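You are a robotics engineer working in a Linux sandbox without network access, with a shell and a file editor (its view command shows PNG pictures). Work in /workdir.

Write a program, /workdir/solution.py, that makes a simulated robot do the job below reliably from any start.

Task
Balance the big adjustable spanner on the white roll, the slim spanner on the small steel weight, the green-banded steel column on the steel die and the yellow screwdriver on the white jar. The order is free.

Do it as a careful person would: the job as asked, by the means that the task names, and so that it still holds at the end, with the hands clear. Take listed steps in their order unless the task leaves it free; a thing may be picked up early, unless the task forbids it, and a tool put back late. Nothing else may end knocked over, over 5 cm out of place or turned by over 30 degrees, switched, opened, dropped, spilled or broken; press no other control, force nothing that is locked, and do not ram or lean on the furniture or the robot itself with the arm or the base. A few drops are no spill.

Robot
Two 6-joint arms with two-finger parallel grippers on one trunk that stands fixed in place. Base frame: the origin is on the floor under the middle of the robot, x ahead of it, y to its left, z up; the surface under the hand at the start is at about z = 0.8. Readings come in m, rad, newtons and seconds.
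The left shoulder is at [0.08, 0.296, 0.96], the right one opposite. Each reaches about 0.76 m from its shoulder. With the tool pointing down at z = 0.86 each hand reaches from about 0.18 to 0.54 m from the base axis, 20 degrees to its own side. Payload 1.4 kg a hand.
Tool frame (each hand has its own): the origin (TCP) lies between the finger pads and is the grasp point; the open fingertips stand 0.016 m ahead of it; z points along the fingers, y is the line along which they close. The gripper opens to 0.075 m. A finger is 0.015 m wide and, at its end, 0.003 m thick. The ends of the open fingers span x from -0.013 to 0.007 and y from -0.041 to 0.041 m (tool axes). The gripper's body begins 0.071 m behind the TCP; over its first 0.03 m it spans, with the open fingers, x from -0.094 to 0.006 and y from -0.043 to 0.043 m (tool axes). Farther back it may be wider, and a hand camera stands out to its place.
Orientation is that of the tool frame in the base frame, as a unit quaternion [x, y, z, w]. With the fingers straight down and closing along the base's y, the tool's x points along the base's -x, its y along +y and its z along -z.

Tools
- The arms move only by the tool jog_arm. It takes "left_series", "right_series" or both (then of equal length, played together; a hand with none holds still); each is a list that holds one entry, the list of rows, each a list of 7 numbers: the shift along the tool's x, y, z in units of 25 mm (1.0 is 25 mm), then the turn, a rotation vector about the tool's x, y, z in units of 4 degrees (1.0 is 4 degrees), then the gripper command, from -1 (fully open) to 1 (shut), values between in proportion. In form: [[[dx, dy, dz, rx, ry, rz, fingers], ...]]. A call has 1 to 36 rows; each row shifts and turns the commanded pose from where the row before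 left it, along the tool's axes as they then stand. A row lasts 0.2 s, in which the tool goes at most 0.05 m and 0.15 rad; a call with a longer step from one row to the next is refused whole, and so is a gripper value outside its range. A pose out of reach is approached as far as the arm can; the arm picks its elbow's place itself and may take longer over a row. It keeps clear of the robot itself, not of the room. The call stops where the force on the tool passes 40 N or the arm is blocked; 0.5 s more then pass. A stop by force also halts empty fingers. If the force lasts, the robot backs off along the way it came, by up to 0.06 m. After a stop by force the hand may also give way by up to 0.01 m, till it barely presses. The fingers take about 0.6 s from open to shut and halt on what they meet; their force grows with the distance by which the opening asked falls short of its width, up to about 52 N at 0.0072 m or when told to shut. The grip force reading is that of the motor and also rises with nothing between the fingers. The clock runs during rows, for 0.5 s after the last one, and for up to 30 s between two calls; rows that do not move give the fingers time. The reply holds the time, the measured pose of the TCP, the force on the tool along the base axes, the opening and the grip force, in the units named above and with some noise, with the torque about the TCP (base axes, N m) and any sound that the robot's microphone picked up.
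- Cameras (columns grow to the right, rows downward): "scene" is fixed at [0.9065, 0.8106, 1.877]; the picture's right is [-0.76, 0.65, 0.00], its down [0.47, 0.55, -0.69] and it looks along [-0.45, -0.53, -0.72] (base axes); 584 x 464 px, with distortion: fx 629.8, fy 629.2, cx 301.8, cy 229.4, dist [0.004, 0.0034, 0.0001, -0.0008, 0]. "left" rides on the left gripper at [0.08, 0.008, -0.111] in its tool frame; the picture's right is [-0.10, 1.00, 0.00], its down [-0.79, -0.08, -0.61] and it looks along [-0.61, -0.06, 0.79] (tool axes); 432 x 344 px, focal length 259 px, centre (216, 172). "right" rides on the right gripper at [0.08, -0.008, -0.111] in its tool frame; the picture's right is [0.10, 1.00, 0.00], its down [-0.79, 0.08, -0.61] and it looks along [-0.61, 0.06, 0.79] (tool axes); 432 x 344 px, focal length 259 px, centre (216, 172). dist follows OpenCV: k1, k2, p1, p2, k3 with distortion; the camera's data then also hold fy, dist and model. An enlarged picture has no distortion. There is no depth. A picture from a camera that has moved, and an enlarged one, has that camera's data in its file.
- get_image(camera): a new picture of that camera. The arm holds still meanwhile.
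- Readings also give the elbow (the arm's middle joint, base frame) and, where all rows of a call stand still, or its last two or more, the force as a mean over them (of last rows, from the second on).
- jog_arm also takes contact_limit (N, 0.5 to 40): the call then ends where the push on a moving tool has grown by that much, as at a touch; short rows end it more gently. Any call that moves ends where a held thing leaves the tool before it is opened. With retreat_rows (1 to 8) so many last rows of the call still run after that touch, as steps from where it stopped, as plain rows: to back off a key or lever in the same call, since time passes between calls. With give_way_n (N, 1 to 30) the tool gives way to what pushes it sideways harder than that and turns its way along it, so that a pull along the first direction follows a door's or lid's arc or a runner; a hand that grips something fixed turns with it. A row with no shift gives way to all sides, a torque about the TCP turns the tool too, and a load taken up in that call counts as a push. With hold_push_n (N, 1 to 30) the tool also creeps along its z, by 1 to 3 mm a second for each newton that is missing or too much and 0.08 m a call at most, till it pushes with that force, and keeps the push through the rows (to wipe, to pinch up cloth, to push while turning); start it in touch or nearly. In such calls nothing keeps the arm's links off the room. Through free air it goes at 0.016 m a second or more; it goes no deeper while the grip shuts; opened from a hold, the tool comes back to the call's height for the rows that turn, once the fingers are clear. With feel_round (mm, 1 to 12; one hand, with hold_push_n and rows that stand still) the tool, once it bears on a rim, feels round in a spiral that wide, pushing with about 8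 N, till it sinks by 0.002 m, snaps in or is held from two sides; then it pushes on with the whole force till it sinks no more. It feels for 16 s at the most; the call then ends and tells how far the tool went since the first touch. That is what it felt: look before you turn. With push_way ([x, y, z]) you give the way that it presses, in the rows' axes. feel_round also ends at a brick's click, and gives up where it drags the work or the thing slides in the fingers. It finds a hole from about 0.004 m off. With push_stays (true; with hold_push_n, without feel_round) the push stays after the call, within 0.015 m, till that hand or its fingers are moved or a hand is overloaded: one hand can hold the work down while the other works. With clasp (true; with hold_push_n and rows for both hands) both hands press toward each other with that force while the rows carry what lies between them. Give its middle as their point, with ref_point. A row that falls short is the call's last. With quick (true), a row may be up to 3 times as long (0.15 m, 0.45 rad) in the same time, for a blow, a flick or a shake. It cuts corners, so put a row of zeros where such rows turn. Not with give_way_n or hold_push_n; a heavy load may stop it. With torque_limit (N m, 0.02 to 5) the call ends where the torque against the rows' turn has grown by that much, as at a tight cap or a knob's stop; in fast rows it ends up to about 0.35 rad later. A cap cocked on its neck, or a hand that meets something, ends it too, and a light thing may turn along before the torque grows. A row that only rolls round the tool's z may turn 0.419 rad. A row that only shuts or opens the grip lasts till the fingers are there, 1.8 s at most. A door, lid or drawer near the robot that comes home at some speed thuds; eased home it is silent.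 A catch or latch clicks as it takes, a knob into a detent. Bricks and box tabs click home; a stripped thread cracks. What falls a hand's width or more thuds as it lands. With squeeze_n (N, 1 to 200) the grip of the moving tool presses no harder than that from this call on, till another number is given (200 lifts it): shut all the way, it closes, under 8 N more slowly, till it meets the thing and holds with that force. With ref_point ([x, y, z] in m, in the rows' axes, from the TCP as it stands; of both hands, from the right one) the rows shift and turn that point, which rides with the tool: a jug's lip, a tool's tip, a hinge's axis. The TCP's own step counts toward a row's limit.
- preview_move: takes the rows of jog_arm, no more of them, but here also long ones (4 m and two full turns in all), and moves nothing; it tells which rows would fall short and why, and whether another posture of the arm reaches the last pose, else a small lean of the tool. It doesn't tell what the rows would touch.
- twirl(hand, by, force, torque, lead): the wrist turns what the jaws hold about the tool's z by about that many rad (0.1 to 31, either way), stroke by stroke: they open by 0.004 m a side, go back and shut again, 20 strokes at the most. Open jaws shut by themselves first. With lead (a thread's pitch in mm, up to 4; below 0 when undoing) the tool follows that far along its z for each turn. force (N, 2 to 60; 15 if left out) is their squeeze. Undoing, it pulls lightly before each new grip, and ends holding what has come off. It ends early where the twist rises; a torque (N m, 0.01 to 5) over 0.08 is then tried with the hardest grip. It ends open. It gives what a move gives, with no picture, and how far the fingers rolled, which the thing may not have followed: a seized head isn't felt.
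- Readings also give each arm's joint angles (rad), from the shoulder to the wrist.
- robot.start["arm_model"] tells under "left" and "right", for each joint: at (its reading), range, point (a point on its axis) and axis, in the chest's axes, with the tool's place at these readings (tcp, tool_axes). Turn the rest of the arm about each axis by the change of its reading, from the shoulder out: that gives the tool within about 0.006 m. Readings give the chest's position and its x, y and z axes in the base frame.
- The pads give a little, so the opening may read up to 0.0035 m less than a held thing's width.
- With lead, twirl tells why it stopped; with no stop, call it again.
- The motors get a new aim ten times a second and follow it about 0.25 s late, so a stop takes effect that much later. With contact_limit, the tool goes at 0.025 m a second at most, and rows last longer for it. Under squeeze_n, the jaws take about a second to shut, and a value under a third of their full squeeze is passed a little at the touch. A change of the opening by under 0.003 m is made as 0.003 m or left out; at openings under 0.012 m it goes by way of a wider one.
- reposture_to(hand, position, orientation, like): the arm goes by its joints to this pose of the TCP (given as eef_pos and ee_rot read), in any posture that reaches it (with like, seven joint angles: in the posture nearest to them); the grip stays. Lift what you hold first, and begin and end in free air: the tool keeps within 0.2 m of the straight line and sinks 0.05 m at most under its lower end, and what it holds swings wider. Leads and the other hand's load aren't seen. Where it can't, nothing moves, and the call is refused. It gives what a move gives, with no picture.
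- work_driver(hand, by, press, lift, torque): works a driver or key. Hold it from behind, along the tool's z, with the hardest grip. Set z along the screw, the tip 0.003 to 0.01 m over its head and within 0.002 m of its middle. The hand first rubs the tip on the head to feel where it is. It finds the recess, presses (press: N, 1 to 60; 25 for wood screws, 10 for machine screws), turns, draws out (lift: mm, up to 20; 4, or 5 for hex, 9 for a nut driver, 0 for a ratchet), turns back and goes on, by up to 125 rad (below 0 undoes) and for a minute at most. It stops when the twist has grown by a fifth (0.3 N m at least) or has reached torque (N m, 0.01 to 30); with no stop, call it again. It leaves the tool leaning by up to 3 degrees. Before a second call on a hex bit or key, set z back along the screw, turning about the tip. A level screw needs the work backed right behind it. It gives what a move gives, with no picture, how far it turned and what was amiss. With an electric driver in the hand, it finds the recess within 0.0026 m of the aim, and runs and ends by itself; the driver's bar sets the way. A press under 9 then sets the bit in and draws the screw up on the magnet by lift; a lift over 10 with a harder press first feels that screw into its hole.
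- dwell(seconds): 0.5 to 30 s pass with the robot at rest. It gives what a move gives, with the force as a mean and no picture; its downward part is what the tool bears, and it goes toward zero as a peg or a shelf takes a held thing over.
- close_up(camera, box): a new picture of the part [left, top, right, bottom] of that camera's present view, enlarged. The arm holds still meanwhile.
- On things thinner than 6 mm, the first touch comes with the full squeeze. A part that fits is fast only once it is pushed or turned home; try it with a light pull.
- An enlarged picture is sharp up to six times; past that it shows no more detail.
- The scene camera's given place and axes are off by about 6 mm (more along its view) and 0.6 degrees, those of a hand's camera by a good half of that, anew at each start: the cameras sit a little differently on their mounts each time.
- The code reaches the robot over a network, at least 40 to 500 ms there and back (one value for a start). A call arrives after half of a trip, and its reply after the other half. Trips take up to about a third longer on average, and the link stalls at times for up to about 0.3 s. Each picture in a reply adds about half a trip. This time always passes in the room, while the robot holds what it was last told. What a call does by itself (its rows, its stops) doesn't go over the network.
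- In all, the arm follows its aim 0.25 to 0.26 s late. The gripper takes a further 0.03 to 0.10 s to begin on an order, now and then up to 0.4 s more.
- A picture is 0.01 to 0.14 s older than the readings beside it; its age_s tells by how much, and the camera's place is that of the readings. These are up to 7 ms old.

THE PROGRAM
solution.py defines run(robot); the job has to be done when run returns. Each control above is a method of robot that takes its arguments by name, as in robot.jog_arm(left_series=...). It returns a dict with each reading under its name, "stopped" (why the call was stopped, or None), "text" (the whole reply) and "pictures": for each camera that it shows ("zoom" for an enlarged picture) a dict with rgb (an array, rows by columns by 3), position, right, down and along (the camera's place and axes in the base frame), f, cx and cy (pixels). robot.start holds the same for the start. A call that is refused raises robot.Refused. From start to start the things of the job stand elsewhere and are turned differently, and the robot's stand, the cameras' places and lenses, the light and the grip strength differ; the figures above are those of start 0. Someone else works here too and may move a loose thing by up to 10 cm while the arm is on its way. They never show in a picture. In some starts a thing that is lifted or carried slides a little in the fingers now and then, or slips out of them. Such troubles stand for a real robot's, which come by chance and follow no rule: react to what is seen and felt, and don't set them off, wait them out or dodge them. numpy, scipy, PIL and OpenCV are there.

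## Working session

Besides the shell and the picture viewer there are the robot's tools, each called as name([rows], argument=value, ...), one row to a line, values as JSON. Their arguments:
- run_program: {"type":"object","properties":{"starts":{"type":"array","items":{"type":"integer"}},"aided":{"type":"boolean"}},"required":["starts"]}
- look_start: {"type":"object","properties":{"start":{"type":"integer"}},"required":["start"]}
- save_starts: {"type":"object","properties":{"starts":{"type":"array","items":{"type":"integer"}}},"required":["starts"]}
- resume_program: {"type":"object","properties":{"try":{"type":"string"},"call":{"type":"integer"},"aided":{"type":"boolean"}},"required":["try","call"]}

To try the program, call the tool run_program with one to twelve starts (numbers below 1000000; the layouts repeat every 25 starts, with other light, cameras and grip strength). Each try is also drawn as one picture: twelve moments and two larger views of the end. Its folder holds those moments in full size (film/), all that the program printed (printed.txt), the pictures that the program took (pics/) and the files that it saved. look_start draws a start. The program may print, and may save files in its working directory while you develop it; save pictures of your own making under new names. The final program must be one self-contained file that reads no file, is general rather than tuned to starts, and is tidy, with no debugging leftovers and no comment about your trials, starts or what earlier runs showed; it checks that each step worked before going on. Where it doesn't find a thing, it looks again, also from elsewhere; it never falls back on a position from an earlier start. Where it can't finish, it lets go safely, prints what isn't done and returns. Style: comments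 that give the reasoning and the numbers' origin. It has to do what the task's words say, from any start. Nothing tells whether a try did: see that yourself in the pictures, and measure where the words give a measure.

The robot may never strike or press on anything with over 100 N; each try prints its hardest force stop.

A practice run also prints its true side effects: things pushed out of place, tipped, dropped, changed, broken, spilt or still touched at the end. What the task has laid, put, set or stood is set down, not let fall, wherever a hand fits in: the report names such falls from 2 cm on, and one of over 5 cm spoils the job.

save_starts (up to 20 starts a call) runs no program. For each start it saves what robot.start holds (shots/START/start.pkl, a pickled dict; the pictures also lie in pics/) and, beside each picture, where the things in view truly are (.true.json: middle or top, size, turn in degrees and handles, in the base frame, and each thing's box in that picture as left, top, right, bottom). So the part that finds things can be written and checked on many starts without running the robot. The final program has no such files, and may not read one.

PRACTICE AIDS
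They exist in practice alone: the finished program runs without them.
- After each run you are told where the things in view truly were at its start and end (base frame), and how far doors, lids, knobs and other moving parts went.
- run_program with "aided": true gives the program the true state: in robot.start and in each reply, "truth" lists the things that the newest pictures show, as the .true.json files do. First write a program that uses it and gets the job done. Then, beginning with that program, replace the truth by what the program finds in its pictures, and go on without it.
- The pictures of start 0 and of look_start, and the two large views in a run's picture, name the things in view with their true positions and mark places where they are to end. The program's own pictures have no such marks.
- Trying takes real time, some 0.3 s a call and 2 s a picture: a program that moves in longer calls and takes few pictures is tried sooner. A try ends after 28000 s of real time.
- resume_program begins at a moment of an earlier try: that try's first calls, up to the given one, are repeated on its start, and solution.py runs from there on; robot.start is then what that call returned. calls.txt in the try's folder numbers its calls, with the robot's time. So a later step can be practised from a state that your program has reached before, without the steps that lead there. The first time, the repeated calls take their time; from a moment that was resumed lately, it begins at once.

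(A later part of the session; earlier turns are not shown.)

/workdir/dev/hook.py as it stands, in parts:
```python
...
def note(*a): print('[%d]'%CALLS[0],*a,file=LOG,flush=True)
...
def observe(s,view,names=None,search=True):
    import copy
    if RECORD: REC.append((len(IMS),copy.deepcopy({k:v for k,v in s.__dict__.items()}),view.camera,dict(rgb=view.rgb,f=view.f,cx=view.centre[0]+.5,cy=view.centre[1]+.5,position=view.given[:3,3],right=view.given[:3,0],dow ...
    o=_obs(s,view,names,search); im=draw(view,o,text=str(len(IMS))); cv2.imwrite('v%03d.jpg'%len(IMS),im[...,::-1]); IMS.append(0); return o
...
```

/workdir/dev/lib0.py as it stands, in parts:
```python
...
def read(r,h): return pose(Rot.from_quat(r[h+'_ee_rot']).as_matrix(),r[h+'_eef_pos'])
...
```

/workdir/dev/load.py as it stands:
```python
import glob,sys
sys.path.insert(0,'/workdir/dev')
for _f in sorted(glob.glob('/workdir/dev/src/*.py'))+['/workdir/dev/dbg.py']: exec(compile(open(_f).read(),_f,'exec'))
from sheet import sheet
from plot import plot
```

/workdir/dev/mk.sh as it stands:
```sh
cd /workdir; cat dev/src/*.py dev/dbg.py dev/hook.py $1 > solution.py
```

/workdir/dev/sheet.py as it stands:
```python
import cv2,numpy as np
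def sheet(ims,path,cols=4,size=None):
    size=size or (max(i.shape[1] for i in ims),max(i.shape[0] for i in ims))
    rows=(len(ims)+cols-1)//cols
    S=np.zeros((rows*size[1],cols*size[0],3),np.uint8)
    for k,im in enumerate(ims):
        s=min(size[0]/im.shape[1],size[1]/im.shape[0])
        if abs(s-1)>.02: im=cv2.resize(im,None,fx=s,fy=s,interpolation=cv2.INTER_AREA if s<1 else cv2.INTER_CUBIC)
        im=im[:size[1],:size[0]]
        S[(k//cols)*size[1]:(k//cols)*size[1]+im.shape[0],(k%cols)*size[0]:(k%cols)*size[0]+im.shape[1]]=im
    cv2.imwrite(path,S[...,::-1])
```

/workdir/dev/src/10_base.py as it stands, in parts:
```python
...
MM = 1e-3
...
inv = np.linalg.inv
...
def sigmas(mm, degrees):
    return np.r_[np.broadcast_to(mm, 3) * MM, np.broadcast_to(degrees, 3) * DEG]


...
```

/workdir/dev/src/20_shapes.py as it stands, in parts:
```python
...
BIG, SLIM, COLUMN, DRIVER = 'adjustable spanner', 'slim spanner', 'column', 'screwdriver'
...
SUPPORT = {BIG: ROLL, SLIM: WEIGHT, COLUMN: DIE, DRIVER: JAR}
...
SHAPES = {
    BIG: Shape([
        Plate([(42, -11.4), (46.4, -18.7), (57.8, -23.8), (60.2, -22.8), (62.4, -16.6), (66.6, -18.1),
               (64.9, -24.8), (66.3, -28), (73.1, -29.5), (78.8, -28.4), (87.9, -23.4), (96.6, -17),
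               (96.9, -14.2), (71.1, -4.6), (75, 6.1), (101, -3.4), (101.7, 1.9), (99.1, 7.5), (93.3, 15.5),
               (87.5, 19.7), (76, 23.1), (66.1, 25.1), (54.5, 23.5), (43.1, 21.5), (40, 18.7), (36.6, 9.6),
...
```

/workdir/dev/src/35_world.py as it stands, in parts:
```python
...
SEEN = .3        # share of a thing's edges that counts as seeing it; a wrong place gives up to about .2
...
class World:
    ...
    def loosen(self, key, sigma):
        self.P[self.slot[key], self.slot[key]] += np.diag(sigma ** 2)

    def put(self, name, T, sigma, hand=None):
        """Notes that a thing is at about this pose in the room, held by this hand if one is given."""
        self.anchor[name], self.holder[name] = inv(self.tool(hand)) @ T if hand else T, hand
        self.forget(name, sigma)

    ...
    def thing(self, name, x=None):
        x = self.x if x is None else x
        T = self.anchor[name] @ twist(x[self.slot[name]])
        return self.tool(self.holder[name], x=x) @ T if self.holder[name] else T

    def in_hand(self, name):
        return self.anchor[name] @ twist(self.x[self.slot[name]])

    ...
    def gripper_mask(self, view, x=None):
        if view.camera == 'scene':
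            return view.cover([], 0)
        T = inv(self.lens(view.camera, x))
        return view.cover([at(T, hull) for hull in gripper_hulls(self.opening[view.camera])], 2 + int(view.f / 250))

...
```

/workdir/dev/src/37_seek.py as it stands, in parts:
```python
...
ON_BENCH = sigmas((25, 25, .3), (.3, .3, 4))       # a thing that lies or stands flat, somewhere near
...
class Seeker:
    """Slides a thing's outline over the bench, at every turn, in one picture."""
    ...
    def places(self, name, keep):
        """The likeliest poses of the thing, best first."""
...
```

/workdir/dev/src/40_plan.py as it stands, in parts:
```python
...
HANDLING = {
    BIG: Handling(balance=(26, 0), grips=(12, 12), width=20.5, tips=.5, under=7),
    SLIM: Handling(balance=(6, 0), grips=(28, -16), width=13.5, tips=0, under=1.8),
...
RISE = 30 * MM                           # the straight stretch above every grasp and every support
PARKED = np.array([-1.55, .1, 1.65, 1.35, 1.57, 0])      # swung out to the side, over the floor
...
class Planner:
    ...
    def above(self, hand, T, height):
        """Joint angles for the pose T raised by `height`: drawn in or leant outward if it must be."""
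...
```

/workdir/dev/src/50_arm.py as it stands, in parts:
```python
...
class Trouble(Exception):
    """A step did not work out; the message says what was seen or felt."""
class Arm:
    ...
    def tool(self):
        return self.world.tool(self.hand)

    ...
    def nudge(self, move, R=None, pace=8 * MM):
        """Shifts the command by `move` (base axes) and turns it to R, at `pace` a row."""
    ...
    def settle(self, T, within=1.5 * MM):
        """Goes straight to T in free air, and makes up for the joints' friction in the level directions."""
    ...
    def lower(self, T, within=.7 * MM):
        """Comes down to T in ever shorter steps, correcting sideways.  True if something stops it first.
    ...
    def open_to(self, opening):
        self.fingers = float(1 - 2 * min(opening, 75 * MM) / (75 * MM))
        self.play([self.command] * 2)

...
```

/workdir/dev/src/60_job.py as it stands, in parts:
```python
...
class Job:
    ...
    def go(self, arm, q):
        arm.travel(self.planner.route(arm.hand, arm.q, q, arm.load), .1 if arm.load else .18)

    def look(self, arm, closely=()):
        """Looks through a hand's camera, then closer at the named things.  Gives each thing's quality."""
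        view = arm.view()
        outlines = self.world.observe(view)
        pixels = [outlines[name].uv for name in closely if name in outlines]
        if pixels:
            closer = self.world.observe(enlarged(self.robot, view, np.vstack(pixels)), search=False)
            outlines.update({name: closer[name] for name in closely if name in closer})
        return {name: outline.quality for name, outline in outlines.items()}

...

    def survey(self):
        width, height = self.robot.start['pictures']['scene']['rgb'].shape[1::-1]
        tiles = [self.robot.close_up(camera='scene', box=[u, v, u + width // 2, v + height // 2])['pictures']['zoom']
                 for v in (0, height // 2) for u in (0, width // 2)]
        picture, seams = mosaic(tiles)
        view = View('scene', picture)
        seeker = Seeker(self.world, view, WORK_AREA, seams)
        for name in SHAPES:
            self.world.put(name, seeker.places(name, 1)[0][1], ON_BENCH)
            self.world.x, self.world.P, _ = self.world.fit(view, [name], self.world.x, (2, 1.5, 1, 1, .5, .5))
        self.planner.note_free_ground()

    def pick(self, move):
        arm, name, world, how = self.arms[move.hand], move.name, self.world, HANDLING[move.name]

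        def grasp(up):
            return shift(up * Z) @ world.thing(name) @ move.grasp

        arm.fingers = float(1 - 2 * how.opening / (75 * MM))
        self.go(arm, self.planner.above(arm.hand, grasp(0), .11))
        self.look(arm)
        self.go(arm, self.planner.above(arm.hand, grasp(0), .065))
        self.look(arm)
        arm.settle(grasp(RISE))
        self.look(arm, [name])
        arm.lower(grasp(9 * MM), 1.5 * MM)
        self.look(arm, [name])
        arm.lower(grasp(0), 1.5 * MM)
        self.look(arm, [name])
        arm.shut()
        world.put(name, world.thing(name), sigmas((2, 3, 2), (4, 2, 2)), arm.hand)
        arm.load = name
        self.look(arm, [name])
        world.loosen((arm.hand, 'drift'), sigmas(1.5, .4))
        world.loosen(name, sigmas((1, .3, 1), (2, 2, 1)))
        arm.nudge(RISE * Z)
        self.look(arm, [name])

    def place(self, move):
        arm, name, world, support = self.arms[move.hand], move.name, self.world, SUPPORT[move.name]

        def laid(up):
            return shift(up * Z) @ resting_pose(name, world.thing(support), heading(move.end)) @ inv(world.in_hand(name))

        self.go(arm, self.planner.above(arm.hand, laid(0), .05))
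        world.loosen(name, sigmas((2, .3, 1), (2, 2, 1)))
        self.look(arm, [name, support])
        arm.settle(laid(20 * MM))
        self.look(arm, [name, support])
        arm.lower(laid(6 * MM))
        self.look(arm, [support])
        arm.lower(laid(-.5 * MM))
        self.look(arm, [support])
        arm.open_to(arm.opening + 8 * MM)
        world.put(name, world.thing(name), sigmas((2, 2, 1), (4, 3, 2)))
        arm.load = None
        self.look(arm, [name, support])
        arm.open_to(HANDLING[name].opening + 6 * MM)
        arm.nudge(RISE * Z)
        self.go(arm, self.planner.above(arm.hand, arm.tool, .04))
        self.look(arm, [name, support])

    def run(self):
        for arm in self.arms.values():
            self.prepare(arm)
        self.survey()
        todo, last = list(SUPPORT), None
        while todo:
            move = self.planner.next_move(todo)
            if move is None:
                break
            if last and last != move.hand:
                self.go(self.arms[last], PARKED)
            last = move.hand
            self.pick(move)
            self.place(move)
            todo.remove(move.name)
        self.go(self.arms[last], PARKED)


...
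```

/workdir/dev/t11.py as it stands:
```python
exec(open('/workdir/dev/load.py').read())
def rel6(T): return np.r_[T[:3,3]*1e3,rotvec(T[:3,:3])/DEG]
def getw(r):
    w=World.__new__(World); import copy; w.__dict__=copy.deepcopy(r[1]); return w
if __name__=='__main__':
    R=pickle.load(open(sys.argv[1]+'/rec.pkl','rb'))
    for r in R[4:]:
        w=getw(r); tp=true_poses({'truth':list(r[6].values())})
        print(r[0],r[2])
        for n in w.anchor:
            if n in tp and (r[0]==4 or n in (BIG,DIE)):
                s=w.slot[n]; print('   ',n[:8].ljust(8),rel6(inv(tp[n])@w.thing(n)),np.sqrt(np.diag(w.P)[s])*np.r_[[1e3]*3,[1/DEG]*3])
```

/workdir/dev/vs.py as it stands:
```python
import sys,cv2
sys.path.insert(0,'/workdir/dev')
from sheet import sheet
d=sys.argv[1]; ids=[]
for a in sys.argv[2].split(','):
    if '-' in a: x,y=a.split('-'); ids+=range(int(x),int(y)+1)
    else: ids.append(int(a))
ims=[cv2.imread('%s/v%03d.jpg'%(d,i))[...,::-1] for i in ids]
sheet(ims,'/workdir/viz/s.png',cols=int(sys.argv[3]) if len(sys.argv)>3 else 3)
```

```bash
cd /workdir; python - <<'E'
import re
p='dev/src/60_job.py'; s=open(p).read()
s=s.replace('''        view = arm.view()
        outlines = self.world.observe(view)
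        pixels =''','''        view = arm.view()
        for name in closely:
            if not self.world.holder[name]:
                self.world.loosen(name, sigmas((2, 2, 0), (0, 0, 1)))
        outlines = self.world.observe(view)
        pixels =''')
s=s.replace('''    def survey(self):''','''    def survey(self, names=SHAPES):''')
s=s.replace('''        for name in SHAPES:
            self.world.put(name, seeker''','''        for name in names:
            self.world.put(name, seeker''')
s=s.replace('''(2, 1.5, 1, 1, .5, .5))
        self.planner''','''(2, 1.5, 1, 1, .5, .5))
            self.world.loosen(name, sigmas((3, 3, 0), (0, 0, 1.5)))
        self.planner''')
s=s.replace('''        self.go(arm, self.planner.above(arm.hand, grasp(0), .065))
        self.look(arm)
''','''        self.go(arm, self.planner.above(arm.hand, grasp(0), .065))
        if self.look(arm, [name]).get(name, 0) < SEEN:
            raise Trouble('not seen')
''')
s=s.replace('''        self.look(arm, [name, support])
        arm.settle(laid(20 * MM))''','''        if self.look(arm, [name, support]).get(support, 0) < SEEN:
            view = arm.view()
            xy = world.thing(support)[:2, 3]
            seeker = Seeker(world, view, np.array([xy - .11, xy + .11]), world.gripper_mask(view))
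            world.put(support, seeker.places(support, 1)[0][1], sigmas((5, 5, .3), .3))
            if self.look(arm, [name, support]).get(support, 0) < SEEN:
                raise Trouble('support not seen')
            self.go(arm, self.planner.above(arm.hand, laid(0), .05))
            self.look(arm, [name, support])
        arm.settle(laid(20 * MM))''')
s=s.replace('''        todo, last = list(SUPPORT), None
''','''        todo, last, tries = list(SUPPORT), None, []
''')
s=s.replace('''            self.pick(move)
            self.place(move)
            todo.remove(move.name)
''','''            tries.append(move.name)
            try:
                self.pick(move)
                self.place(move)
                todo.remove(move.name)
            except Trouble as trouble:
                note('TROUBLE', trouble)
                arm = self.arms[last]
                if arm.load and 'left the tool' not in str(trouble):
                    self.go(arm, self.planner.above(last, move.start @ inv(self.world.in_hand(move.name)), .02))
                    arm.lower(move.start @ inv(self.world.in_hand(move.name)))
                arm.load = None
                self.world.put(move.name, move.start, ON_BENCH)
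                arm.open_to(.045)
                arm.nudge(RISE * Z)
                self.go(arm, PARKED)
                self.survey([move.name, SUPPORT[move.name]])
                if tries.count(move.name) > 2:
                    todo.remove(move.name)
''')
open(p,'w').write(s)
p='dev/src/40_plan.py'; s=open(p).read()
s=s.replace("grips=(12, 12), width=20.5","grips=(4, 12), width=20.5")
open(p,'w').write(s)
E
sh dev/mk.sh
```

```text
(no output)
```

run_program(starts=[10,2], aided=true)

```text
start 10: the program ran to its end; ended at 296 s after 261 calls; force stops 0; side effects: none; picture: runs/012_start10/film.png
truly, at the start (base frame, m): adjustable spanner middle [0.324, -0.155, 0.808], turned 75.0 degrees; label roll middle [0.322, -0.461, 0.82], turned -82.0 degrees; spanner middle [0.313, 0.095, 0.804], turned -73.0 degrees; test weight middle [0.42, 0.105, 0.823], turned -40.0 degrees; green-banded steel column middle [0.494, -0.238, 0.807], turned -165.0 degrees; pellet die middle [0.421, -0.148, 0.833], turned 68.0 degrees; flat screwdriver middle [0.535, 0.245, 0.815], turned 108.0 degrees; blending jar middle [0.393, 0.266, 0.842], turned -19.0 degrees; pen middle [0.63, -0.026, 0.805], turned -90.0 degrees; columns drawer middle [0.45, 0.1, 0.622], slid to 0.0 (shut 0.0, open 0.38)
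truly, at the end (base frame, m): adjustable spanner middle [0.296, -0.462, 0.846], turned -1.0 degrees; label roll middle [0.322, -0.461, 0.82], turned -82.0 degrees; spanner middle [0.417, 0.098, 0.848], turned 70.0 degrees; test weight middle [0.42, 0.105, 0.823], turned -40.0 degrees; green-banded steel column middle [0.423, -0.149, 0.873], turned 180.0 degrees; pellet die middle [0.421, -0.148, 0.833], turned 68.0 degrees; flat screwdriver middle [0.346, 0.303, 0.877], turned 137.0 degrees; blending jar middle [0.393, 0.266, 0.842], turned -19.0 degrees
truly, parts that move: columns drawer slides from 0 (shut) to 380 (open) mm: 0 at the start, 0 to 0 on the way, 0 at the end; guard columns drawer slides from 0 (shut) to 380 (open) mm: 0 at the start, 0 to 0 on the way, 0 at the end; left monitor panel turns from -4 (shut) to 18 (open) degrees: -0.1 at the start, -0.1 to -0.1 on the way, -0.1 at the end; middle monitor panel turns from -4 (shut) to 18 (open) degrees: -0.1 at the start, -0.1 to -0.1 on the way, -0.1 at the end

start 2: the program ran to its end; ended at 404 s after 319 calls; force stops 0; side effects: tools on the floor; tools was dropped, not set down; picture: runs/012_start2/film.png
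truly, at the start (base frame, m): adjustable spanner middle [0.402, -0.062, 0.808], turned 85.0 degrees; label roll middle [0.374, -0.273, 0.82], turned 75.0 degrees; spanner middle [0.437, 0.282, 0.804], turned 51.0 degrees; test weight middle [0.509, 0.167, 0.823], turned 122.0 degrees; green-banded steel column middle [0.562, -0.037, 0.807], turned -98.0 degrees; pellet die middle [0.486, -0.039, 0.833], turned 156.0 degrees; flat screwdriver middle [0.599, 0.226, 0.815], turned 81.0 degrees; blending jar middle [0.442, 0.502, 0.842], turned 62.0 degrees; columns drawer middle [0.5, 0.15, 0.622], slid to 0.0 (shut 0.0, open 0.38)
truly, at the end (base frame, m): 
truly, parts that move: columns drawer slides from 0 (shut) to 380 (open) mm: 0 at the start, 0 to 0 on the way, 0 at the end; left monitor panel turns from -4 (shut) to 18 (open) degrees: -0.1 at the start, -0.1 to -0.1 on the way, -0.1 at the end; guard columns drawer slides from 0 (shut) to 380 (open) mm: 0 at the start, 0 to 0 on the way, 0 at the end; middle monitor panel turns from -4 (shut) to 18 (open) degrees: -0.1 at the start, -0.1 to -0.1 on the way, -0.1 at the end
```

```bash
cd /workdir; cut -c1-170 runs/012_start10/log.txt | grep -v "^\[[0-9]*\] v[0-9]* grasp.*w[23][0-9]\.[0-9] [a-z]* 0.[4-9][0-9]$"
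```

```text
[10] PICK adjustable spanner right f0 l  5 t  0 0.1
[25]   lower n=6 touch=False err [-0.7 -0.9 -0.2] lag [1.3 0.1 3.5]
[31]   lower n=4 touch=False err [0.4 0.4 0.2] lag [1.9 0.5 3.7]
[42] v18 rest [ 0.7  1.8 43.5  2.8  0.8 -0. ] true sup@26.0,-1.0 z891 tilt2 inhand [0.1 0.3 1.4 1.4 0.4 0. ] w20.7 adj 0.54 rol 0.83
[46] v20 rest [-2.1 -0.3 22.9  0.9  0.4 -0. ] true sup@29.0,1.0 z871 tilt1 inhand [-0.2  0.3  1.7  1.4  0.5  0.1] w20.7 adj 0.50 rol 0.74
[52]   lower n=6 touch=False err [-0.4  0.5 -0.4] lag [-0.3  1.4  0.3]
[54] v22 rest [-0.5  0.5  6.7  0.5 -0.3  0. ] true sup@26.0,1.0 z854 tilt1 inhand [-0.4  0.2  1.8  1.4  0.5  0.1] w20.7 adj 0.49 rol 0.71
[60]   lower n=6 touch=True err [ 0.1 -0.1  1.5] lag [-0.2  1.   3. ]
[62] v24 rest [ 0.1  0.1  1.5  0.4 -0.3  0. ] true sup@25.0,1.0 z848 tilt1 inhand [-0.5  0.2  1.9  1.3  0.5  0.1] w20.7 adj 0.48 rol 0.69
[65] v26 rest [-0.2 -0.6  0.3  2.7 -2.6  0.1] true sup@26.0,1.5 z846 tilt3 w28.6 adj 0.48 rol 0.70
[70] v28 rest [-0.7 -0.7  0.7  2.7 -2.9  0.1] true sup@26.0,1.5 z846 tilt3 w44.7 adj 0.53 rol 0.75
[71] PICK slim spanner left f0 l  0 t  0 0.0
[73] v29 grasp [  5.4 -11.7 109.2  -0.7   0.1   5.6] w31.7 wei 0.68 sli 0.69
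[76] v31 grasp [-1.4 -0.4 69.4 -0.  -1.  -0.4] w31.7 wei 0.64 sli 0.61
[82] v33 grasp [-3.   1.5 30.  -0.2 -0.4 -0.3] w31.7 wei 0.60 sli 0.64
[88]   lower n=6 touch=False err [-0.6  0.8 -0.4] lag [-0.4 -1.1  2.9]
[90] v35 grasp [-3.2  1.8  8.5  0.2 -0.7 -0.2] w31.7 wei 0.59 sli 0.67
[96]   lower n=6 touch=True err [-0.3  0.1  1.9] lag [-1.4  0.8  6.9]
[98] v37 grasp [-2.4  2.3  2.   0.3 -0.6 -0.1] w31.7 wei 0.61 sli 0.69
[101] v39 grasp [-2.3  0.3  2.1  0.2 -0.  -0.5] inhand [ 2.3 -0.3 -2.1 -0.2  0.   0.5] w13.9 sli 0.77 wei 0.63
[104] v41 grasp [-3.   0.3  1.8  0.5 -0.6 -0.4] inhand [ 2.9 -0.3 -1.8 -0.5  0.6  0.4] w13.9 sli 0.76 wei 0.60
[108] v43 rest [-0.   2.  47.8  0.9 -1.8  0. ] true sup@6.0,-9.4 z899 tilt2 inhand [ 3.5 -0.2 -2.1  0.5 -1.2 -0.1] w13.9 sli 0.67 wei 0.19
[111] v45 rest [ 2.5  7.2 47.5  1.3 -1.8  0. ] true sup@6.0,-9.4 z899 tilt2 inhand [ 3.4 -0.2 -2.1  0.9 -1.4 -0. ] w13.9 sli 0.68 wei 0.38
[114] v47 rest [-1.1  0.7 49.1 -0.2 -0.6 -0. ] true sup@8.7,-3.1 z901 tilt2 inhand [ 3.3 -0.3 -2.2  0.9 -1.5 -0.1] w13.9 sli 0.66 wei 0.40
[118] v49 rest [ 0.9 -1.2 19.9 -0.1 -0.4 -0. ] true sup@7.6,-0.4 z872 tilt2 inhand [ 3.4 -0.3 -2.3  0.9 -1.4 -0.1] w13.9 sli 0.69 wei 0.49
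[123]   lower n=5 touch=False err [-0.8  0.8  0.2] lag [-0.7  1.8  3. ]
[125] v51 rest [ 0.5 -0.5  5.7 -0.1 -0.3 -0. ] true sup@7.9,-1.4 z856 tilt2 inhand [ 3.3 -0.3 -2.2  0.9 -1.5 -0.1] w13.9 sli 0.70 wei 0.48
[129]   lower n=4 touch=False err [-0.6  0.1 -0.5] lag [-0.5  2.1  3.2]
[131] v53 rest [ 0.4 -0.9 -0.6 -0.2 -0.3 -0. ] true sup@7.6,-0.4 z850 tilt2 inhand [ 3.2 -0.3 -2.2  0.9 -1.5 -0.1] w13.9 sli 0.68 wei 0.51
[134] v55 rest [-0.7 -0.7 -2.  -4.5  0.4  0. ] true sup@7.6,-0.4 z848 tilt2 w21.8 sli 0.67 wei 0.48
[139] v57 rest [-1.1 -0.7 -2.5 -4.4  0.1  0. ] true sup@7.6,-0.4 z848 tilt2 w37.8 sli 0.71 wei 0.50
[139] PICK screwdriver left f1 l  5 t-10 0.4
[141] v58 grasp [ -2.9   3.5 111.4  -0.3   0.9  -0.3] w48.8 scr 0.58
[144] v60 grasp [-2.9 -0.1 69.3 -0.4 -0.1  0. ] w48.8 scr 0.40
[148] v62 grasp [ 0.8 -1.3 31.6 -0.4 -0.6 -0.1] w48.8 scr 0.40
[153]   lower n=5 touch=False err [-0.7  0.8  0.1] lag [2.  0.2 7.3]
[155] v64 grasp [ 2.3 -1.6 10.1 -0.9 -0.7 -0.2] w48.8 scr 0.37
[158]   lower n=3 touch=False err [-1.2  0.4  0.1] lag [-0.1 -0.2  5.9]
[160] v66 grasp [ 1.6 -0.4  0.7 -0.5 -0.3 -0.7] w48.8 scr 0.46
[169] v72 rest [-4.6  0.1 42.   1.4  1.9 -0. ] true sup@-38.2,0.6 z947 tilt5 inhand [-1.2  2.  -3.9  1.1  1.7  2.8] w30.8 scr 0.57 jar 0.66
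[174] v74 rest [ 1.6 -1.5 21.7  0.7  0.2 -0. ] true sup@-43.8,1.6 z927 tilt5 inhand [-1.3  1.9 -4.1  1.   1.8  2.8] w30.8 scr 0.59 jar 0.69
[183]   lower n=9 touch=False err [ 0.4 -0.   0.1] lag [-2.8  0.2 -1. ]
[185] v76 rest [-0.2 -1.3  6.   0.7  0.  -0. ] true sup@-42.4,1.5 z912 tilt5 inhand [-1.4  1.9 -4.2  1.2  1.8  2.7] w30.8 scr 0.60 jar 0.69
[191]   lower n=6 touch=False err [-0.2  0.1  0.4] lag [-0.  -0.6  0.1]
[193] v78 rest [ 0.3 -1.  -0.4  1.   0.2 -0. ] true sup@-43.2,0.9 z905 tilt5 inhand [-1.4  1.9 -4.3  1.6  1.9  2.7] w30.8 scr 0.60 jar 0.69
[196] v80 rest [-0.3  0.1 -0.3  1.1  0.3 -0. ] true sup@-59.6,-5.0 z877 tilt40 w38.7 scr 0.18 jar 0.57
[201] v82 rest [-1.2  0.1 -0.3  1.1  0.3 -0. ] true sup@-59.6,-5.0 z877 tilt40 w54.8 scr 0.14 jar 0.56
[202] PICK column right f0 l  5 t  0 0.0
[204] v83 grasp [ -1.5 -10.9 113.9   0.1  -0.   -1.5] w27.5 die 0.56 col 0.35
[207] v85 grasp [-1.4  0.9 59.3 -0.1  0.7 -3. ] w27.5 die 0.49 col 0.57
[211] v87 grasp [ 0.6  0.2 35.9 -0.2  0.  -0.5] w27.5 die 0.50 col 0.59
[217]   lower n=6 touch=False err [-1.  -0.   0.2] lag [ 0.9 -1.1  5.5]
[224]   lower n=5 touch=False err [-0.5 -0.3 -0.5] lag [ 1.7 -0.5  7. ]
[229] v93 grasp [-0.1 -0.1 -0.3 -0.9 -0.8 -0.5] inhand [0.1 0.1 0.3 0.9 0.8 0.5] w11.7 col 0.58
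[232] v95 grasp [-0.2 -0.1  0.  -2.5 -0.5 -0.4] inhand [ 0.2  0.1 -0.   2.5  0.5  0.4] w11.7 col 0.57 die 0.54
[235] v97 rest [ 1.2 -0.5 47.4  1.   0.7 -0. ] true sup@2.0,-1.0 z917 tilt2 inhand [0.1 0.1 0.3 3.4 0.8 0.3] w11.4 col 0.52 die 0.58
[238] v99 rest [-1.4 -0.7 25.2  0.2  0.4 -0. ] true sup@-1.0,-1.0 z895 tilt3 inhand [0.1 0.1 0.3 3.5 0.7 0.3] w11.4 col 0.55 die 0.61
[244]   lower n=6 touch=False err [-1.4 -0.6 -2. ] lag [-0.1 -0.4  2.4]
[246] v101 rest [-1.6 -0.3  4.   0.5 -0.   0. ] true sup@-1.0,-1.0 z874 tilt3 inhand [0.1 0.1 0.2 3.6 0.7 0.3] w11.4 col 0.52 die 0.60
[250]   lower n=4 touch=True err [ 1.  -0.1  3.1] lag [-0.2 -0.4  4.5]
[252] v103 rest [ 1.3  0.1  2.9  0.3 -0.2  0. ] true sup@2.0,0.0 z873 tilt3 inhand [0.2 0.1 0.2 3.6 0.7 0.3] w11.4 col 0.52 die 0.60
[255] v105 rest [ 1.5 -0.2  2.6  1.2 -0.2  0. ] true sup@2.0,-1.0 z873 tilt0 w19.6 col 0.48 die 0.59
[260] v107 rest [ 1.9 -0.2  2.7  2.2 -0.3  0. ] true sup@2.0,-1.0 z873 tilt0 w33.4 col 0.50 die 0.57
```

View /workdir/runs/012_start10/film.png

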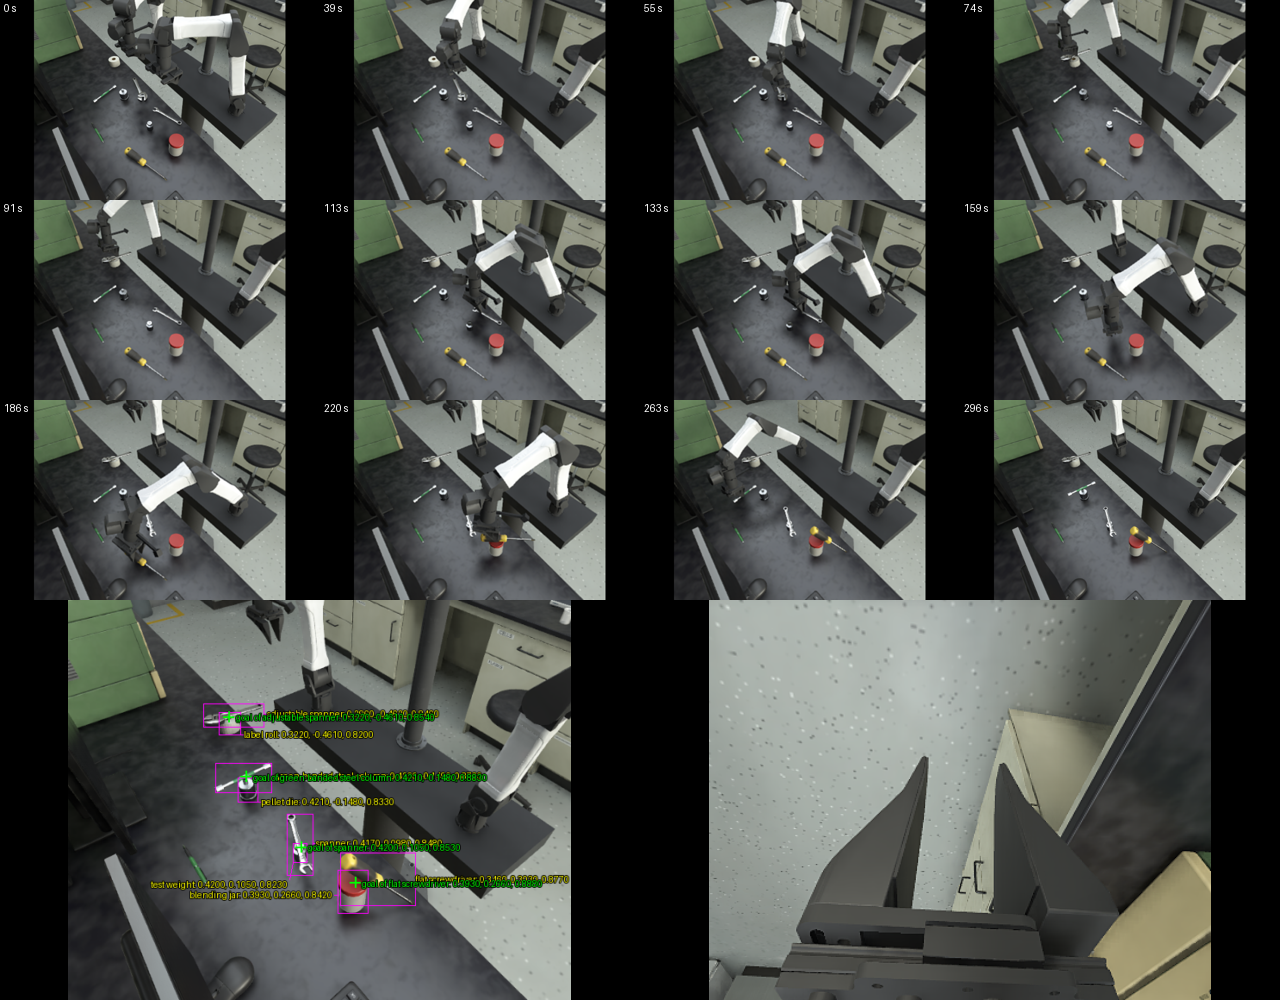

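```bash
cd /workdir; cut -c1-170 runs/012_start2/log.txt | grep -v "^\[[0-9]*\] v[0-9]* grasp.*w[234][0-9]\.[0-9]\( [a-z]* 0.[4-9][0-9]\)*$" | grep -v "touch=False"
```

```text
[10] PICK adjustable spanner right f0 l  5 t  0 0.6
[18] v8 grasp [ 1.3  0.6 35.  -0.9 -0.2 -0.1] w38.0 adj 0.04
[26] v10 grasp [ 0.3  1.2  8.8 -0.9 -0.1 -0.1] w38.0 adj 0.03
[32] v12 grasp [ 0.6  0.7 -0.1 -0.9 -0.  -0.2] w38.0 adj 0.04
[35] v14 grasp [ 0.1  1.  -0.1 -0.8 -0.1 -0.1] inhand [-0.1 -1.   0.   0.8  0.1  0.1] w0.0 adj 0.07
[38] v16 grasp [ 0.1  1.  -0.1 -0.8 -0.1 -0.1] inhand [-0.1 -1.   0.   0.8  0.1  0.1] w0.0 adj 0.05
[41] v18 rest [ 5.1  3.6 50.1  1.8 -0.3  0. ] true sup@-192.1,-29.7 z808 tilt0 inhand [-0.1 -1.   0.   0.8  0.1  0.1] w0.0 adj 0.06 rol 0.88
[45] v20 rest [-0.1 -1.3 22.2  0.2 -0.4  0. ] true sup@-192.1,-29.7 z808 tilt0 inhand [-0.1 -1.   0.   0.8  0.1  0.1] w0.0 adj 0.06 rol 0.87
[53] v22 rest [ 0.4 -0.8  6.   0.1 -0.3  0. ] true sup@-192.1,-29.7 z808 tilt0 inhand [-0.1 -1.   0.   0.8  0.1  0.1] w0.0 adj 0.10 rol 0.82
[59] v24 rest [-0.1  0.9 -1.1  0.1 -0.4  0. ] true sup@-192.1,-29.7 z808 tilt0 inhand [-0.1 -1.   0.   0.8  0.1  0.1] w0.0 adj 0.11 rol 0.81
[62] v26 rest [ 0.3 -0.  -1.2  0.1 -0.6  0. ] true sup@-192.1,-29.7 z808 tilt0 w8.1 adj 0.09 rol 0.80
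[67] v28 rest [ 2.2 -7.  -1.3  0.1 -0.6  0. ] true sup@-185.2,-27.5 z808 tilt0 w44.1 adj 0.04 rol 0.80
[68] PICK screwdriver left f1 l 15 t-10 1.2
[96] v43 rest [-4.2  5.9 44.1  1.6 -0.4  0. ] true sup@-36.7,-5.1 z949 tilt5 inhand [-1.   0.2  0.7  0.3  2.9 -0.1] w30.4 scr 0.61 jar 0.68
[99] v45 rest [ 1.1 -0.  20.5  1.1 -0.5  0. ] true sup@-41.8,0.8 z926 tilt5 inhand [-1.   0.2  0.6  0.3  2.9 -0.1] w30.4 scr 0.60 jar 0.71
[107] v47 rest [ 0.6 -0.6  6.4  0.9 -0.2  0. ] true sup@-41.8,0.8 z912 tilt5 inhand [-1.   0.2  0.6  0.3  2.9 -0.1] w30.4 scr 0.61 jar 0.70
[114] v49 rest [ 0.6 -0.6 -0.2  0.6 -0.   0. ] true sup@-41.8,0.8 z905 tilt4 inhand [-1.   0.2  0.6  0.2  2.9 -0.1] w30.4 scr 0.64 jar 0.69
[117] v51 rest [ 1.2 -2.1 -0.3  0.2 -0.1  0. ] true sup@920.7,195.1 z171 tilt93 w38.3 scr 0.14 jar 0.70
[118] SOUND ['heard: thud']
[122] v53 rest [ 0.7 -1.7 -0.3  0.2 -0.1  0. ] true sup@1094.4,-317.7 z12 tilt101 w55.4 scr 0.13 jar 0.67
[122] PICK slim spanner left f0 l 15 t  0 0.2
[124] v54 grasp [  0.4   2.2 107.2   0.6   0.1   1.9] w31.3 scr 0.25 sli 0.68
[145]   lower n=7 touch=True err [-0.1 -0.   0.9] lag [ 1.4 -1.5  7.9]
[150] v64 grasp [-1.1  0.5  1.  -0.1  0.2 -1.2] inhand [ 1.1 -0.5 -1.   0.1 -0.2  1.2] w13.6 sli 0.71
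[153] v66 grasp [-1.   0.5  1.1 -0.4  0.4 -1.1] inhand [ 1.  -0.4 -1.1  0.4 -0.4  1.1] w13.6 sli 0.69
[154] STOPPED stopped in row 10 (left hand): the held thing left the tool; the commanded pose is now the measured one
[154] TROUBLE the left arm stopped: stopped in row 10 (left hand): the held thing left the tool; the commanded pose is now the measured one
[161] PICK slim spanner left f0 l 15 t  0 0.4
[185]   lower n=7 touch=True err [ 2.5 -0.   1. ] lag [ 5.6 -2.6  5.4]
[190] v77 grasp [ 0.9  0.6  0.5  0.1 -1.1 -1.2] inhand [-0.9 -0.6 -0.5 -0.1  1.1  1.2] w13.6 sli 0.75 wei 0.66
[193] v79 grasp [ 0.9  0.4  0.6 -0.  -0.9 -0.9] inhand [-0.9 -0.5 -0.5  0.   0.9  0.9] w13.6 sli 0.75 wei 0.69
[196] v81 rest [ 1.2  2.1 49.  -0.1 -0.4 -0. ] true sup@6.9,-3.1 z898 tilt1 inhand [-0.4 -0.9 -1.4  0.1  0.6  1.1] w13.6 sli 0.46 wei 0.27
[199] v83 rest [ 1.3  2.1 49.5 -0.1 -0.4 -0. ] true sup@6.9,-3.1 z898 tilt1 inhand [-0.2 -0.9 -1.5  0.1  0.5  1.1] w13.6 sli 0.52 wei 0.28
[199] TROUBLE support not seen
[212] PICK slim spanner left f0 l 15 t  0 0.6
[235]   lower n=10 touch=True err [0.1 0.4 0.8] lag [ 1.5 -0.1  6.5]
[240] v94 grasp [-1.5  0.6  0.7 -0.2 -0.5 -1.1] inhand [ 1.5 -0.5 -0.7  0.2  0.5  1.1] w13.6 sli 0.75 wei 0.65
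[243] v96 grasp [-1.1  0.5  0.7 -0.4 -0.3 -1.1] inhand [ 1.1 -0.5 -0.7  0.4  0.3  1.1] w13.6 sli 0.73 wei 0.67
[246] v98 rest [ 0.2 -0.2 49.1 -0.3  0.2  0. ] true sup@7.0,-1.1 z897 tilt1 inhand [ 1.4 -0.9 -0.9  0.3  0.4  1.1] w13.6 sli 0.50 wei 0.29
[249] v100 rest [ 0.5 -0.2 49.5 -0.3  0.1  0. ] true sup@7.0,-1.1 z897 tilt1 inhand [ 1.7 -0.9 -1.2  0.3  0.3  1.1] w13.6 sli 0.45 wei 0.28
[249] TROUBLE support not seen
[262] PICK column left f0 l-15 t-15 2.2
[279]   lower n=2 touch=True err [ 2.3 -1.5  7. ] lag [-0.6 -4.9 10.2]
[284] v111 grasp [-0.5  0.2  0.  -1.5  1.6  0.2] inhand [ 0.5 -0.2  0.   1.5 -1.6 -0.2] w11.9 col 0.58 die 0.45
[287] v113 grasp [-0.5  0.  -0.2 -1.2  1.3 -0.2] inhand [ 0.4 -0.   0.3  1.2 -1.3  0.2] w11.9 col 0.60 die 0.49
[290] v115 rest [ 2.4  0.9 41.3  1.6  0.5 -0. ] true sup@3.2,0.1 z908 tilt15 inhand [ 0.4 -0.1  0.6  1.5 -0.8 -0.6] w11.6 col 0.51 die 0.54
[295] v117 rest [-3.   1.3 25.5  0.3  0.1 -0. ] true sup@-2.2,0.3 z894 tilt15 inhand [ 0.4 -0.1  0.7  1.  -0.7 -0.6] w11.6 col 0.52 die 0.50
[296]   lower n=1 touch=True err [-0.6 -0.5 17.6] lag [-2.1 -0.3  3.5]
[298] v119 rest [-2.7 -0.1 22.9  0.2 -0.1  0. ] true sup@-1.9,-0.7 z892 tilt16 inhand [ 0.4 -0.1  0.7  1.2 -0.7 -0.6] w11.6 col 0.62 die 0.51
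[308]   lower n=10 touch=True err [ 1.2 -1.1  5. ] lag [ 7.5 -9.6 10. ]
[310] v121 rest [-3.7 -1.7  4.1 -2.1  0.9  0. ] true sup@-3.4,-2.3 z875 tilt18 inhand [ 0.4 -0.1  0.7  1.4 -0.7 -0.6] w11.6 col 0.61 die 0.55
[313] v123 rest [-6.1 10.8 -3.6 -0.2 -3.8 -0. ] true sup@-4.9,11.0 z869 tilt33 w19.4 col 0.46 die 0.59
[318] v125 rest [-5.1 10.8 -3.6 -0.2 -3.9 -0. ] true sup@-20.6,18.2 z852 tilt101 w33.6 col 0.07 die 0.59
```

```bash
cd /workdir; python dev/vs.py runs/012_start2 7,8,49,80,81,100,119,121,123
```

```text
(no output)
```

View /workdir/viz/s.png

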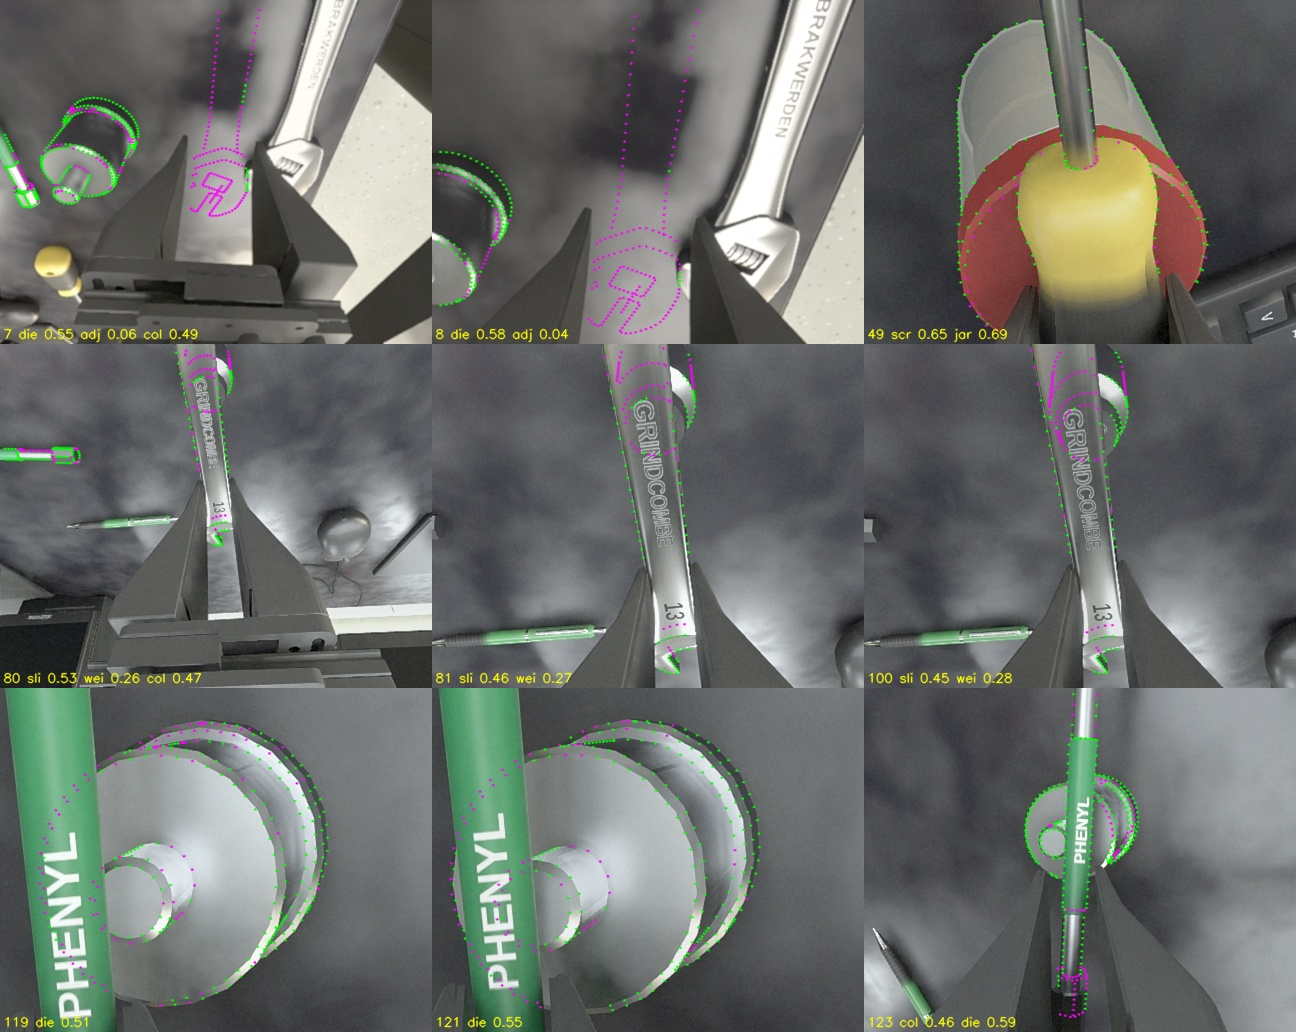

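```bash
cd /workdir; cat > dev/t12.py <<'E'
exec(open('/workdir/dev/t11.py').read().split("if __name__")[0])
R=pickle.load(open(sys.argv[1]+'/rec.pkl','rb'))
n={'b':BIG,'s':SLIM,'c':COLUMN,'d':DRIVER}[sys.argv[2]]
for r in R[int(sys.argv[3]):int(sys.argv[4]):2]:
    w=getw(r); t=r[6].get(n)
    print(r[0],{k:v for k,v in t.items() if k not in('name','box')},rel6(w.thing(n))[:3], 'tool x',w.tool(r[2])[:3,0].round(2)*100,'y',w.tool(r[2])[:3,1].round(2)*100)
E
python dev/t12.py runs/012_start10 d 64 83; cat dev/refine.py | head -70; python dev/vs.py runs/012_start10 58,60,62,66,70,72,77,80,82
```

```text
64 {'centre': [0.535, 0.245, 0.815], 'size': [0.214, 0.034, 0.031], 'yaw': 108.0, 'tilt': 0, 'foot_top_z': [0.8, 0.831], 'handles': [[0.554, 0.188, 0.815]]} [535.1 239.9 815.3] tool x [-31.  95. -10.] y [93. 32. 19.]
66 {'centre': [0.535, 0.245, 0.815], 'size': [0.214, 0.034, 0.031], 'yaw': 108.0, 'tilt': 0, 'foot_top_z': [0.8, 0.831], 'handles': [[0.554, 0.188, 0.815]]} [535.5 240.5 815.3] tool x [-30.  95. -10.] y [93. 32. 18.]
68 {'centre': [0.536, 0.245, 0.816], 'size': [0.214, 0.034, 0.031], 'yaw': 110.0, 'tilt': 2, 'foot_top_z': [0.799, 0.832], 'handles': [[0.556, 0.189, 0.815]]} [536.4 240.2 813.6] tool x [-30.  95. -11.] y [93. 32. 19.]
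70 {'centre': [0.529, 0.247, 0.829], 'size': [0.214, 0.034, 0.031], 'yaw': 110.0, 'tilt': 4, 'foot_top_z': [0.81, 0.848], 'handles': [[0.55, 0.19, 0.827]]} [530.  241.3 826.8] tool x [-31.  95.  -9.] y [93. 32. 16.]
72 {'centre': [0.365, 0.292, 0.947], 'size': [0.214, 0.034, 0.031], 'yaw': 138.0, 'tilt': 5, 'foot_top_z': [0.926, 0.969], 'handles': [[0.409, 0.251, 0.944]]} [366.8 283.  942.9] tool x [-71.  70.  -9.] y [68. 71. 17.]
74 {'centre': [0.361, 0.296, 0.927], 'size': [0.214, 0.034, 0.031], 'yaw': 139.0, 'tilt': 5, 'foot_top_z': [0.903, 0.952], 'handles': [[0.406, 0.257, 0.922]]} [363.5 286.9 922.4] tool x [-72.  69.  -6.] y [68. 72. 18.]
76 {'centre': [0.362, 0.295, 0.912], 'size': [0.214, 0.034, 0.031], 'yaw': 139.0, 'tilt': 5, 'foot_top_z': [0.887, 0.936], 'handles': [[0.407, 0.255, 0.906]]} [364.8 285.6 906.3] tool x [-72.  69.  -6.] y [68. 71. 18.]
78 {'centre': [0.361, 0.295, 0.905], 'size': [0.214, 0.034, 0.031], 'yaw': 139.0, 'tilt': 5, 'foot_top_z': [0.881, 0.93], 'handles': [[0.407, 0.255, 0.9]]} [364.3 285.8 900.1] tool x [-72.  69.  -6.] y [67. 72. 18.]
80 {'centre': [0.346, 0.303, 0.877], 'size': [0.214, 0.034, 0.031], 'yaw': 137.0, 'tilt': 40, 'foot_top_z': [0.796, 0.959], 'handles': [[0.379, 0.271, 0.916]]} [364.  284.6 900.2] tool x [-72.  69.  -6.] y [67. 71. 18.]
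82 {'centre': [0.346, 0.303, 0.877], 'size': [0.214, 0.034, 0.031], 'yaw': 137.0, 'tilt': 40, 'foot_top_z': [0.796, 0.959], 'handles': [[0.38, 0.271, 0.916]]} [364.  284.6 900.2] tool x [-72.  69.  -3.] y [68. 71. 18.]
import sys,pickle,time; sys.path.insert(0,'dev')
from vis0 import *
from sheet import *
import lib0
np.set_printoptions(precision=2,suppress=True,linewidth=200)
exec(open('dev/t2.py').read().split("out=[]")[0].split("import lib0")[1].split("\n",2)[2])
reg=pickle.load(open('dev/reg.pkl','rb'))
def zmask(full,z,h):
    m=fingermask(full,h); k=z.f/full.f
    return cv2.warpAffine(m,np.array([[k,0,z.c[0]-k*full.c[0]],[0,k,z.c[1]-k*full.c[1]]]),(z.w,z.h),flags=cv2.INTER_NEAREST)
obs={n:[] for n in MODELS}
for s in [3,4,6,11,17]:
    L=pickle.load(open(f'runs/006_start{s}/log.pkl','rb')) if s!=3 else [('scene',n,r) for n,r in zip([t['name'] for t in pickle.load(open('runs/004_start3/log.pkl','rb'))[0]['truth']] and lib0.NAMES,pickle.load(open('runs/004_start3/log.pkl','rb')))]
    for k,(h,n,r) in enumerate(L):
        if not n or 'zoom' not in r['pictures'] or not lib0.truth(r,n): continue
        v=View(r['pictures']['zoom']); m=MODELS[n]; t=lib0.truth(r,n); To=true_pose(t); y=np.radians(t['yaw'])
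        if h=='scene':
            c=search(v,v.T,m,To[:2,3]-.03,To[:2,3]+.03,y+np.radians([-1.5,0,1.5]) if m.rest else [0],step=.001,keep=3); res=[]
            for _,T in c:
                cam=Body(v.T,1e-6,1e-4); ob=Body(T,.006,[.5,.5,2])
                res.append((fit([(v,cam,m,ob,None)],[1.5,1,1,.7,.5,.5,.3,.3])[0],cam,ob))
            q,cam,ob=max(res,key=lambda x:x[0]); mask=None
        else:
            Tc=[x for x in reg if x[:3]==(s,h,n)][-1][6]; mask=zmask(View(L[k-1][2]['pictures'][h]),v,h)
            cam=Body(Tc,1e-6,1e-4); ob=Body(To,.003,1)
            q=fit([(v,cam,m,ob,mask)],[2,1.5,1,1,.7,.5,.5,.3,.3])[0]
        obs[n].append((v,cam,ob,mask))
for n,m in MODELS.items():
    pars=[]
    for p in m.parts:
        for nm in ('profile','outline','half'):
            if hasattr(p,nm):
                A=getattr(p,nm)
                pass
                pars+=[(A,i) for i in np.ndindex(A.shape)]
    x0=np.array([A[i] for A,i in pars])
    sig=np.full(len(x0),1.)
    if not m.rest:
        sig[1]=.01; sig[-1]=.01 if n!='label roll' else sig[-1]
    for it,sp in enumerate([1,.7,.7,.5,.5,.35,.3]):
        N=len(pars); H=np.diag(1/sig**2)*4; g=-H@(np.array([A[i] for A,i in pars])-x0); qs=[]
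        for v,cam,ob,mask in obs[n]:
            qs.append(fit([(v,cam,m,ob,mask)],[sp,sp])[0])
            eye=at(inv(ob.T),cam.T[:3,3]); P,D,W=m.edges(eye,True); k=W>0
            X,C,uv,nn,Wt,ok=seen_edges(v,cam.T,m,ob.T,mask)
            spread=max(1,sp*v.f*MM/np.median(C[:,2])); off,w=nearest_edges(v,uv,nn,spread)
            a=v.f/C[:,2:]*np.c_[nn,-(nn*C[:,:2]).sum(1)/C[:,2]]@cam.T[:3,:3].T
            J=[]
            for A,i in pars:
                A[i]+=1e-4; P2=np.concatenate([p.edges(eye/MM)[0] for p in m.parts])*MM; A[i]-=1e-4
                J.append(np.clip((((P2-P)[k][ok]@ob.T[:3,:3].T)*a).sum(1)/1e-4,-20,20))
            J=np.array(J).T; Jo=np.c_[a,np.cross(X-ob.T[:3,3],a)]; wt=w*Wt/spread**2
            Hoo=Jo.T@(Jo*wt[:,None])+ob.info; Hpo=J.T@(Jo*wt[:,None]); go=Jo.T@(wt*off)-ob.info@ob.error()
            H+=J.T@(J*wt[:,None])-Hpo@np.linalg.solve(Hoo,Hpo.T); g+=J.T@(wt*off)-Hpo@np.linalg.solve(Hoo,go)
        d=np.linalg.solve(H,g)
        for (A,i),x in zip(pars,d): A[i]+=x
        for p in m.parts:
            if hasattr(p,'profile'):
                for j in range(1,len(p.profile)): p.profile[j,1]=max(p.profile[j,1],p.profile[j-1,1]+.01)
        if it in(0,6): print(n,np.array(qs))
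    for p in m.parts:
        print('   ',[tuple(round(float(x),1) for x in r) for r in (p.profile if hasattr(p,'profile') else p.outline)],getattr(p,'half',''))
    sheet([draw(v,[(cam.T,m,ob.T,mask)]) for v,cam,ob,mask in obs[n]],'viz/m_%s.png'%n.replace(' ','_'),3,(584,464))
```

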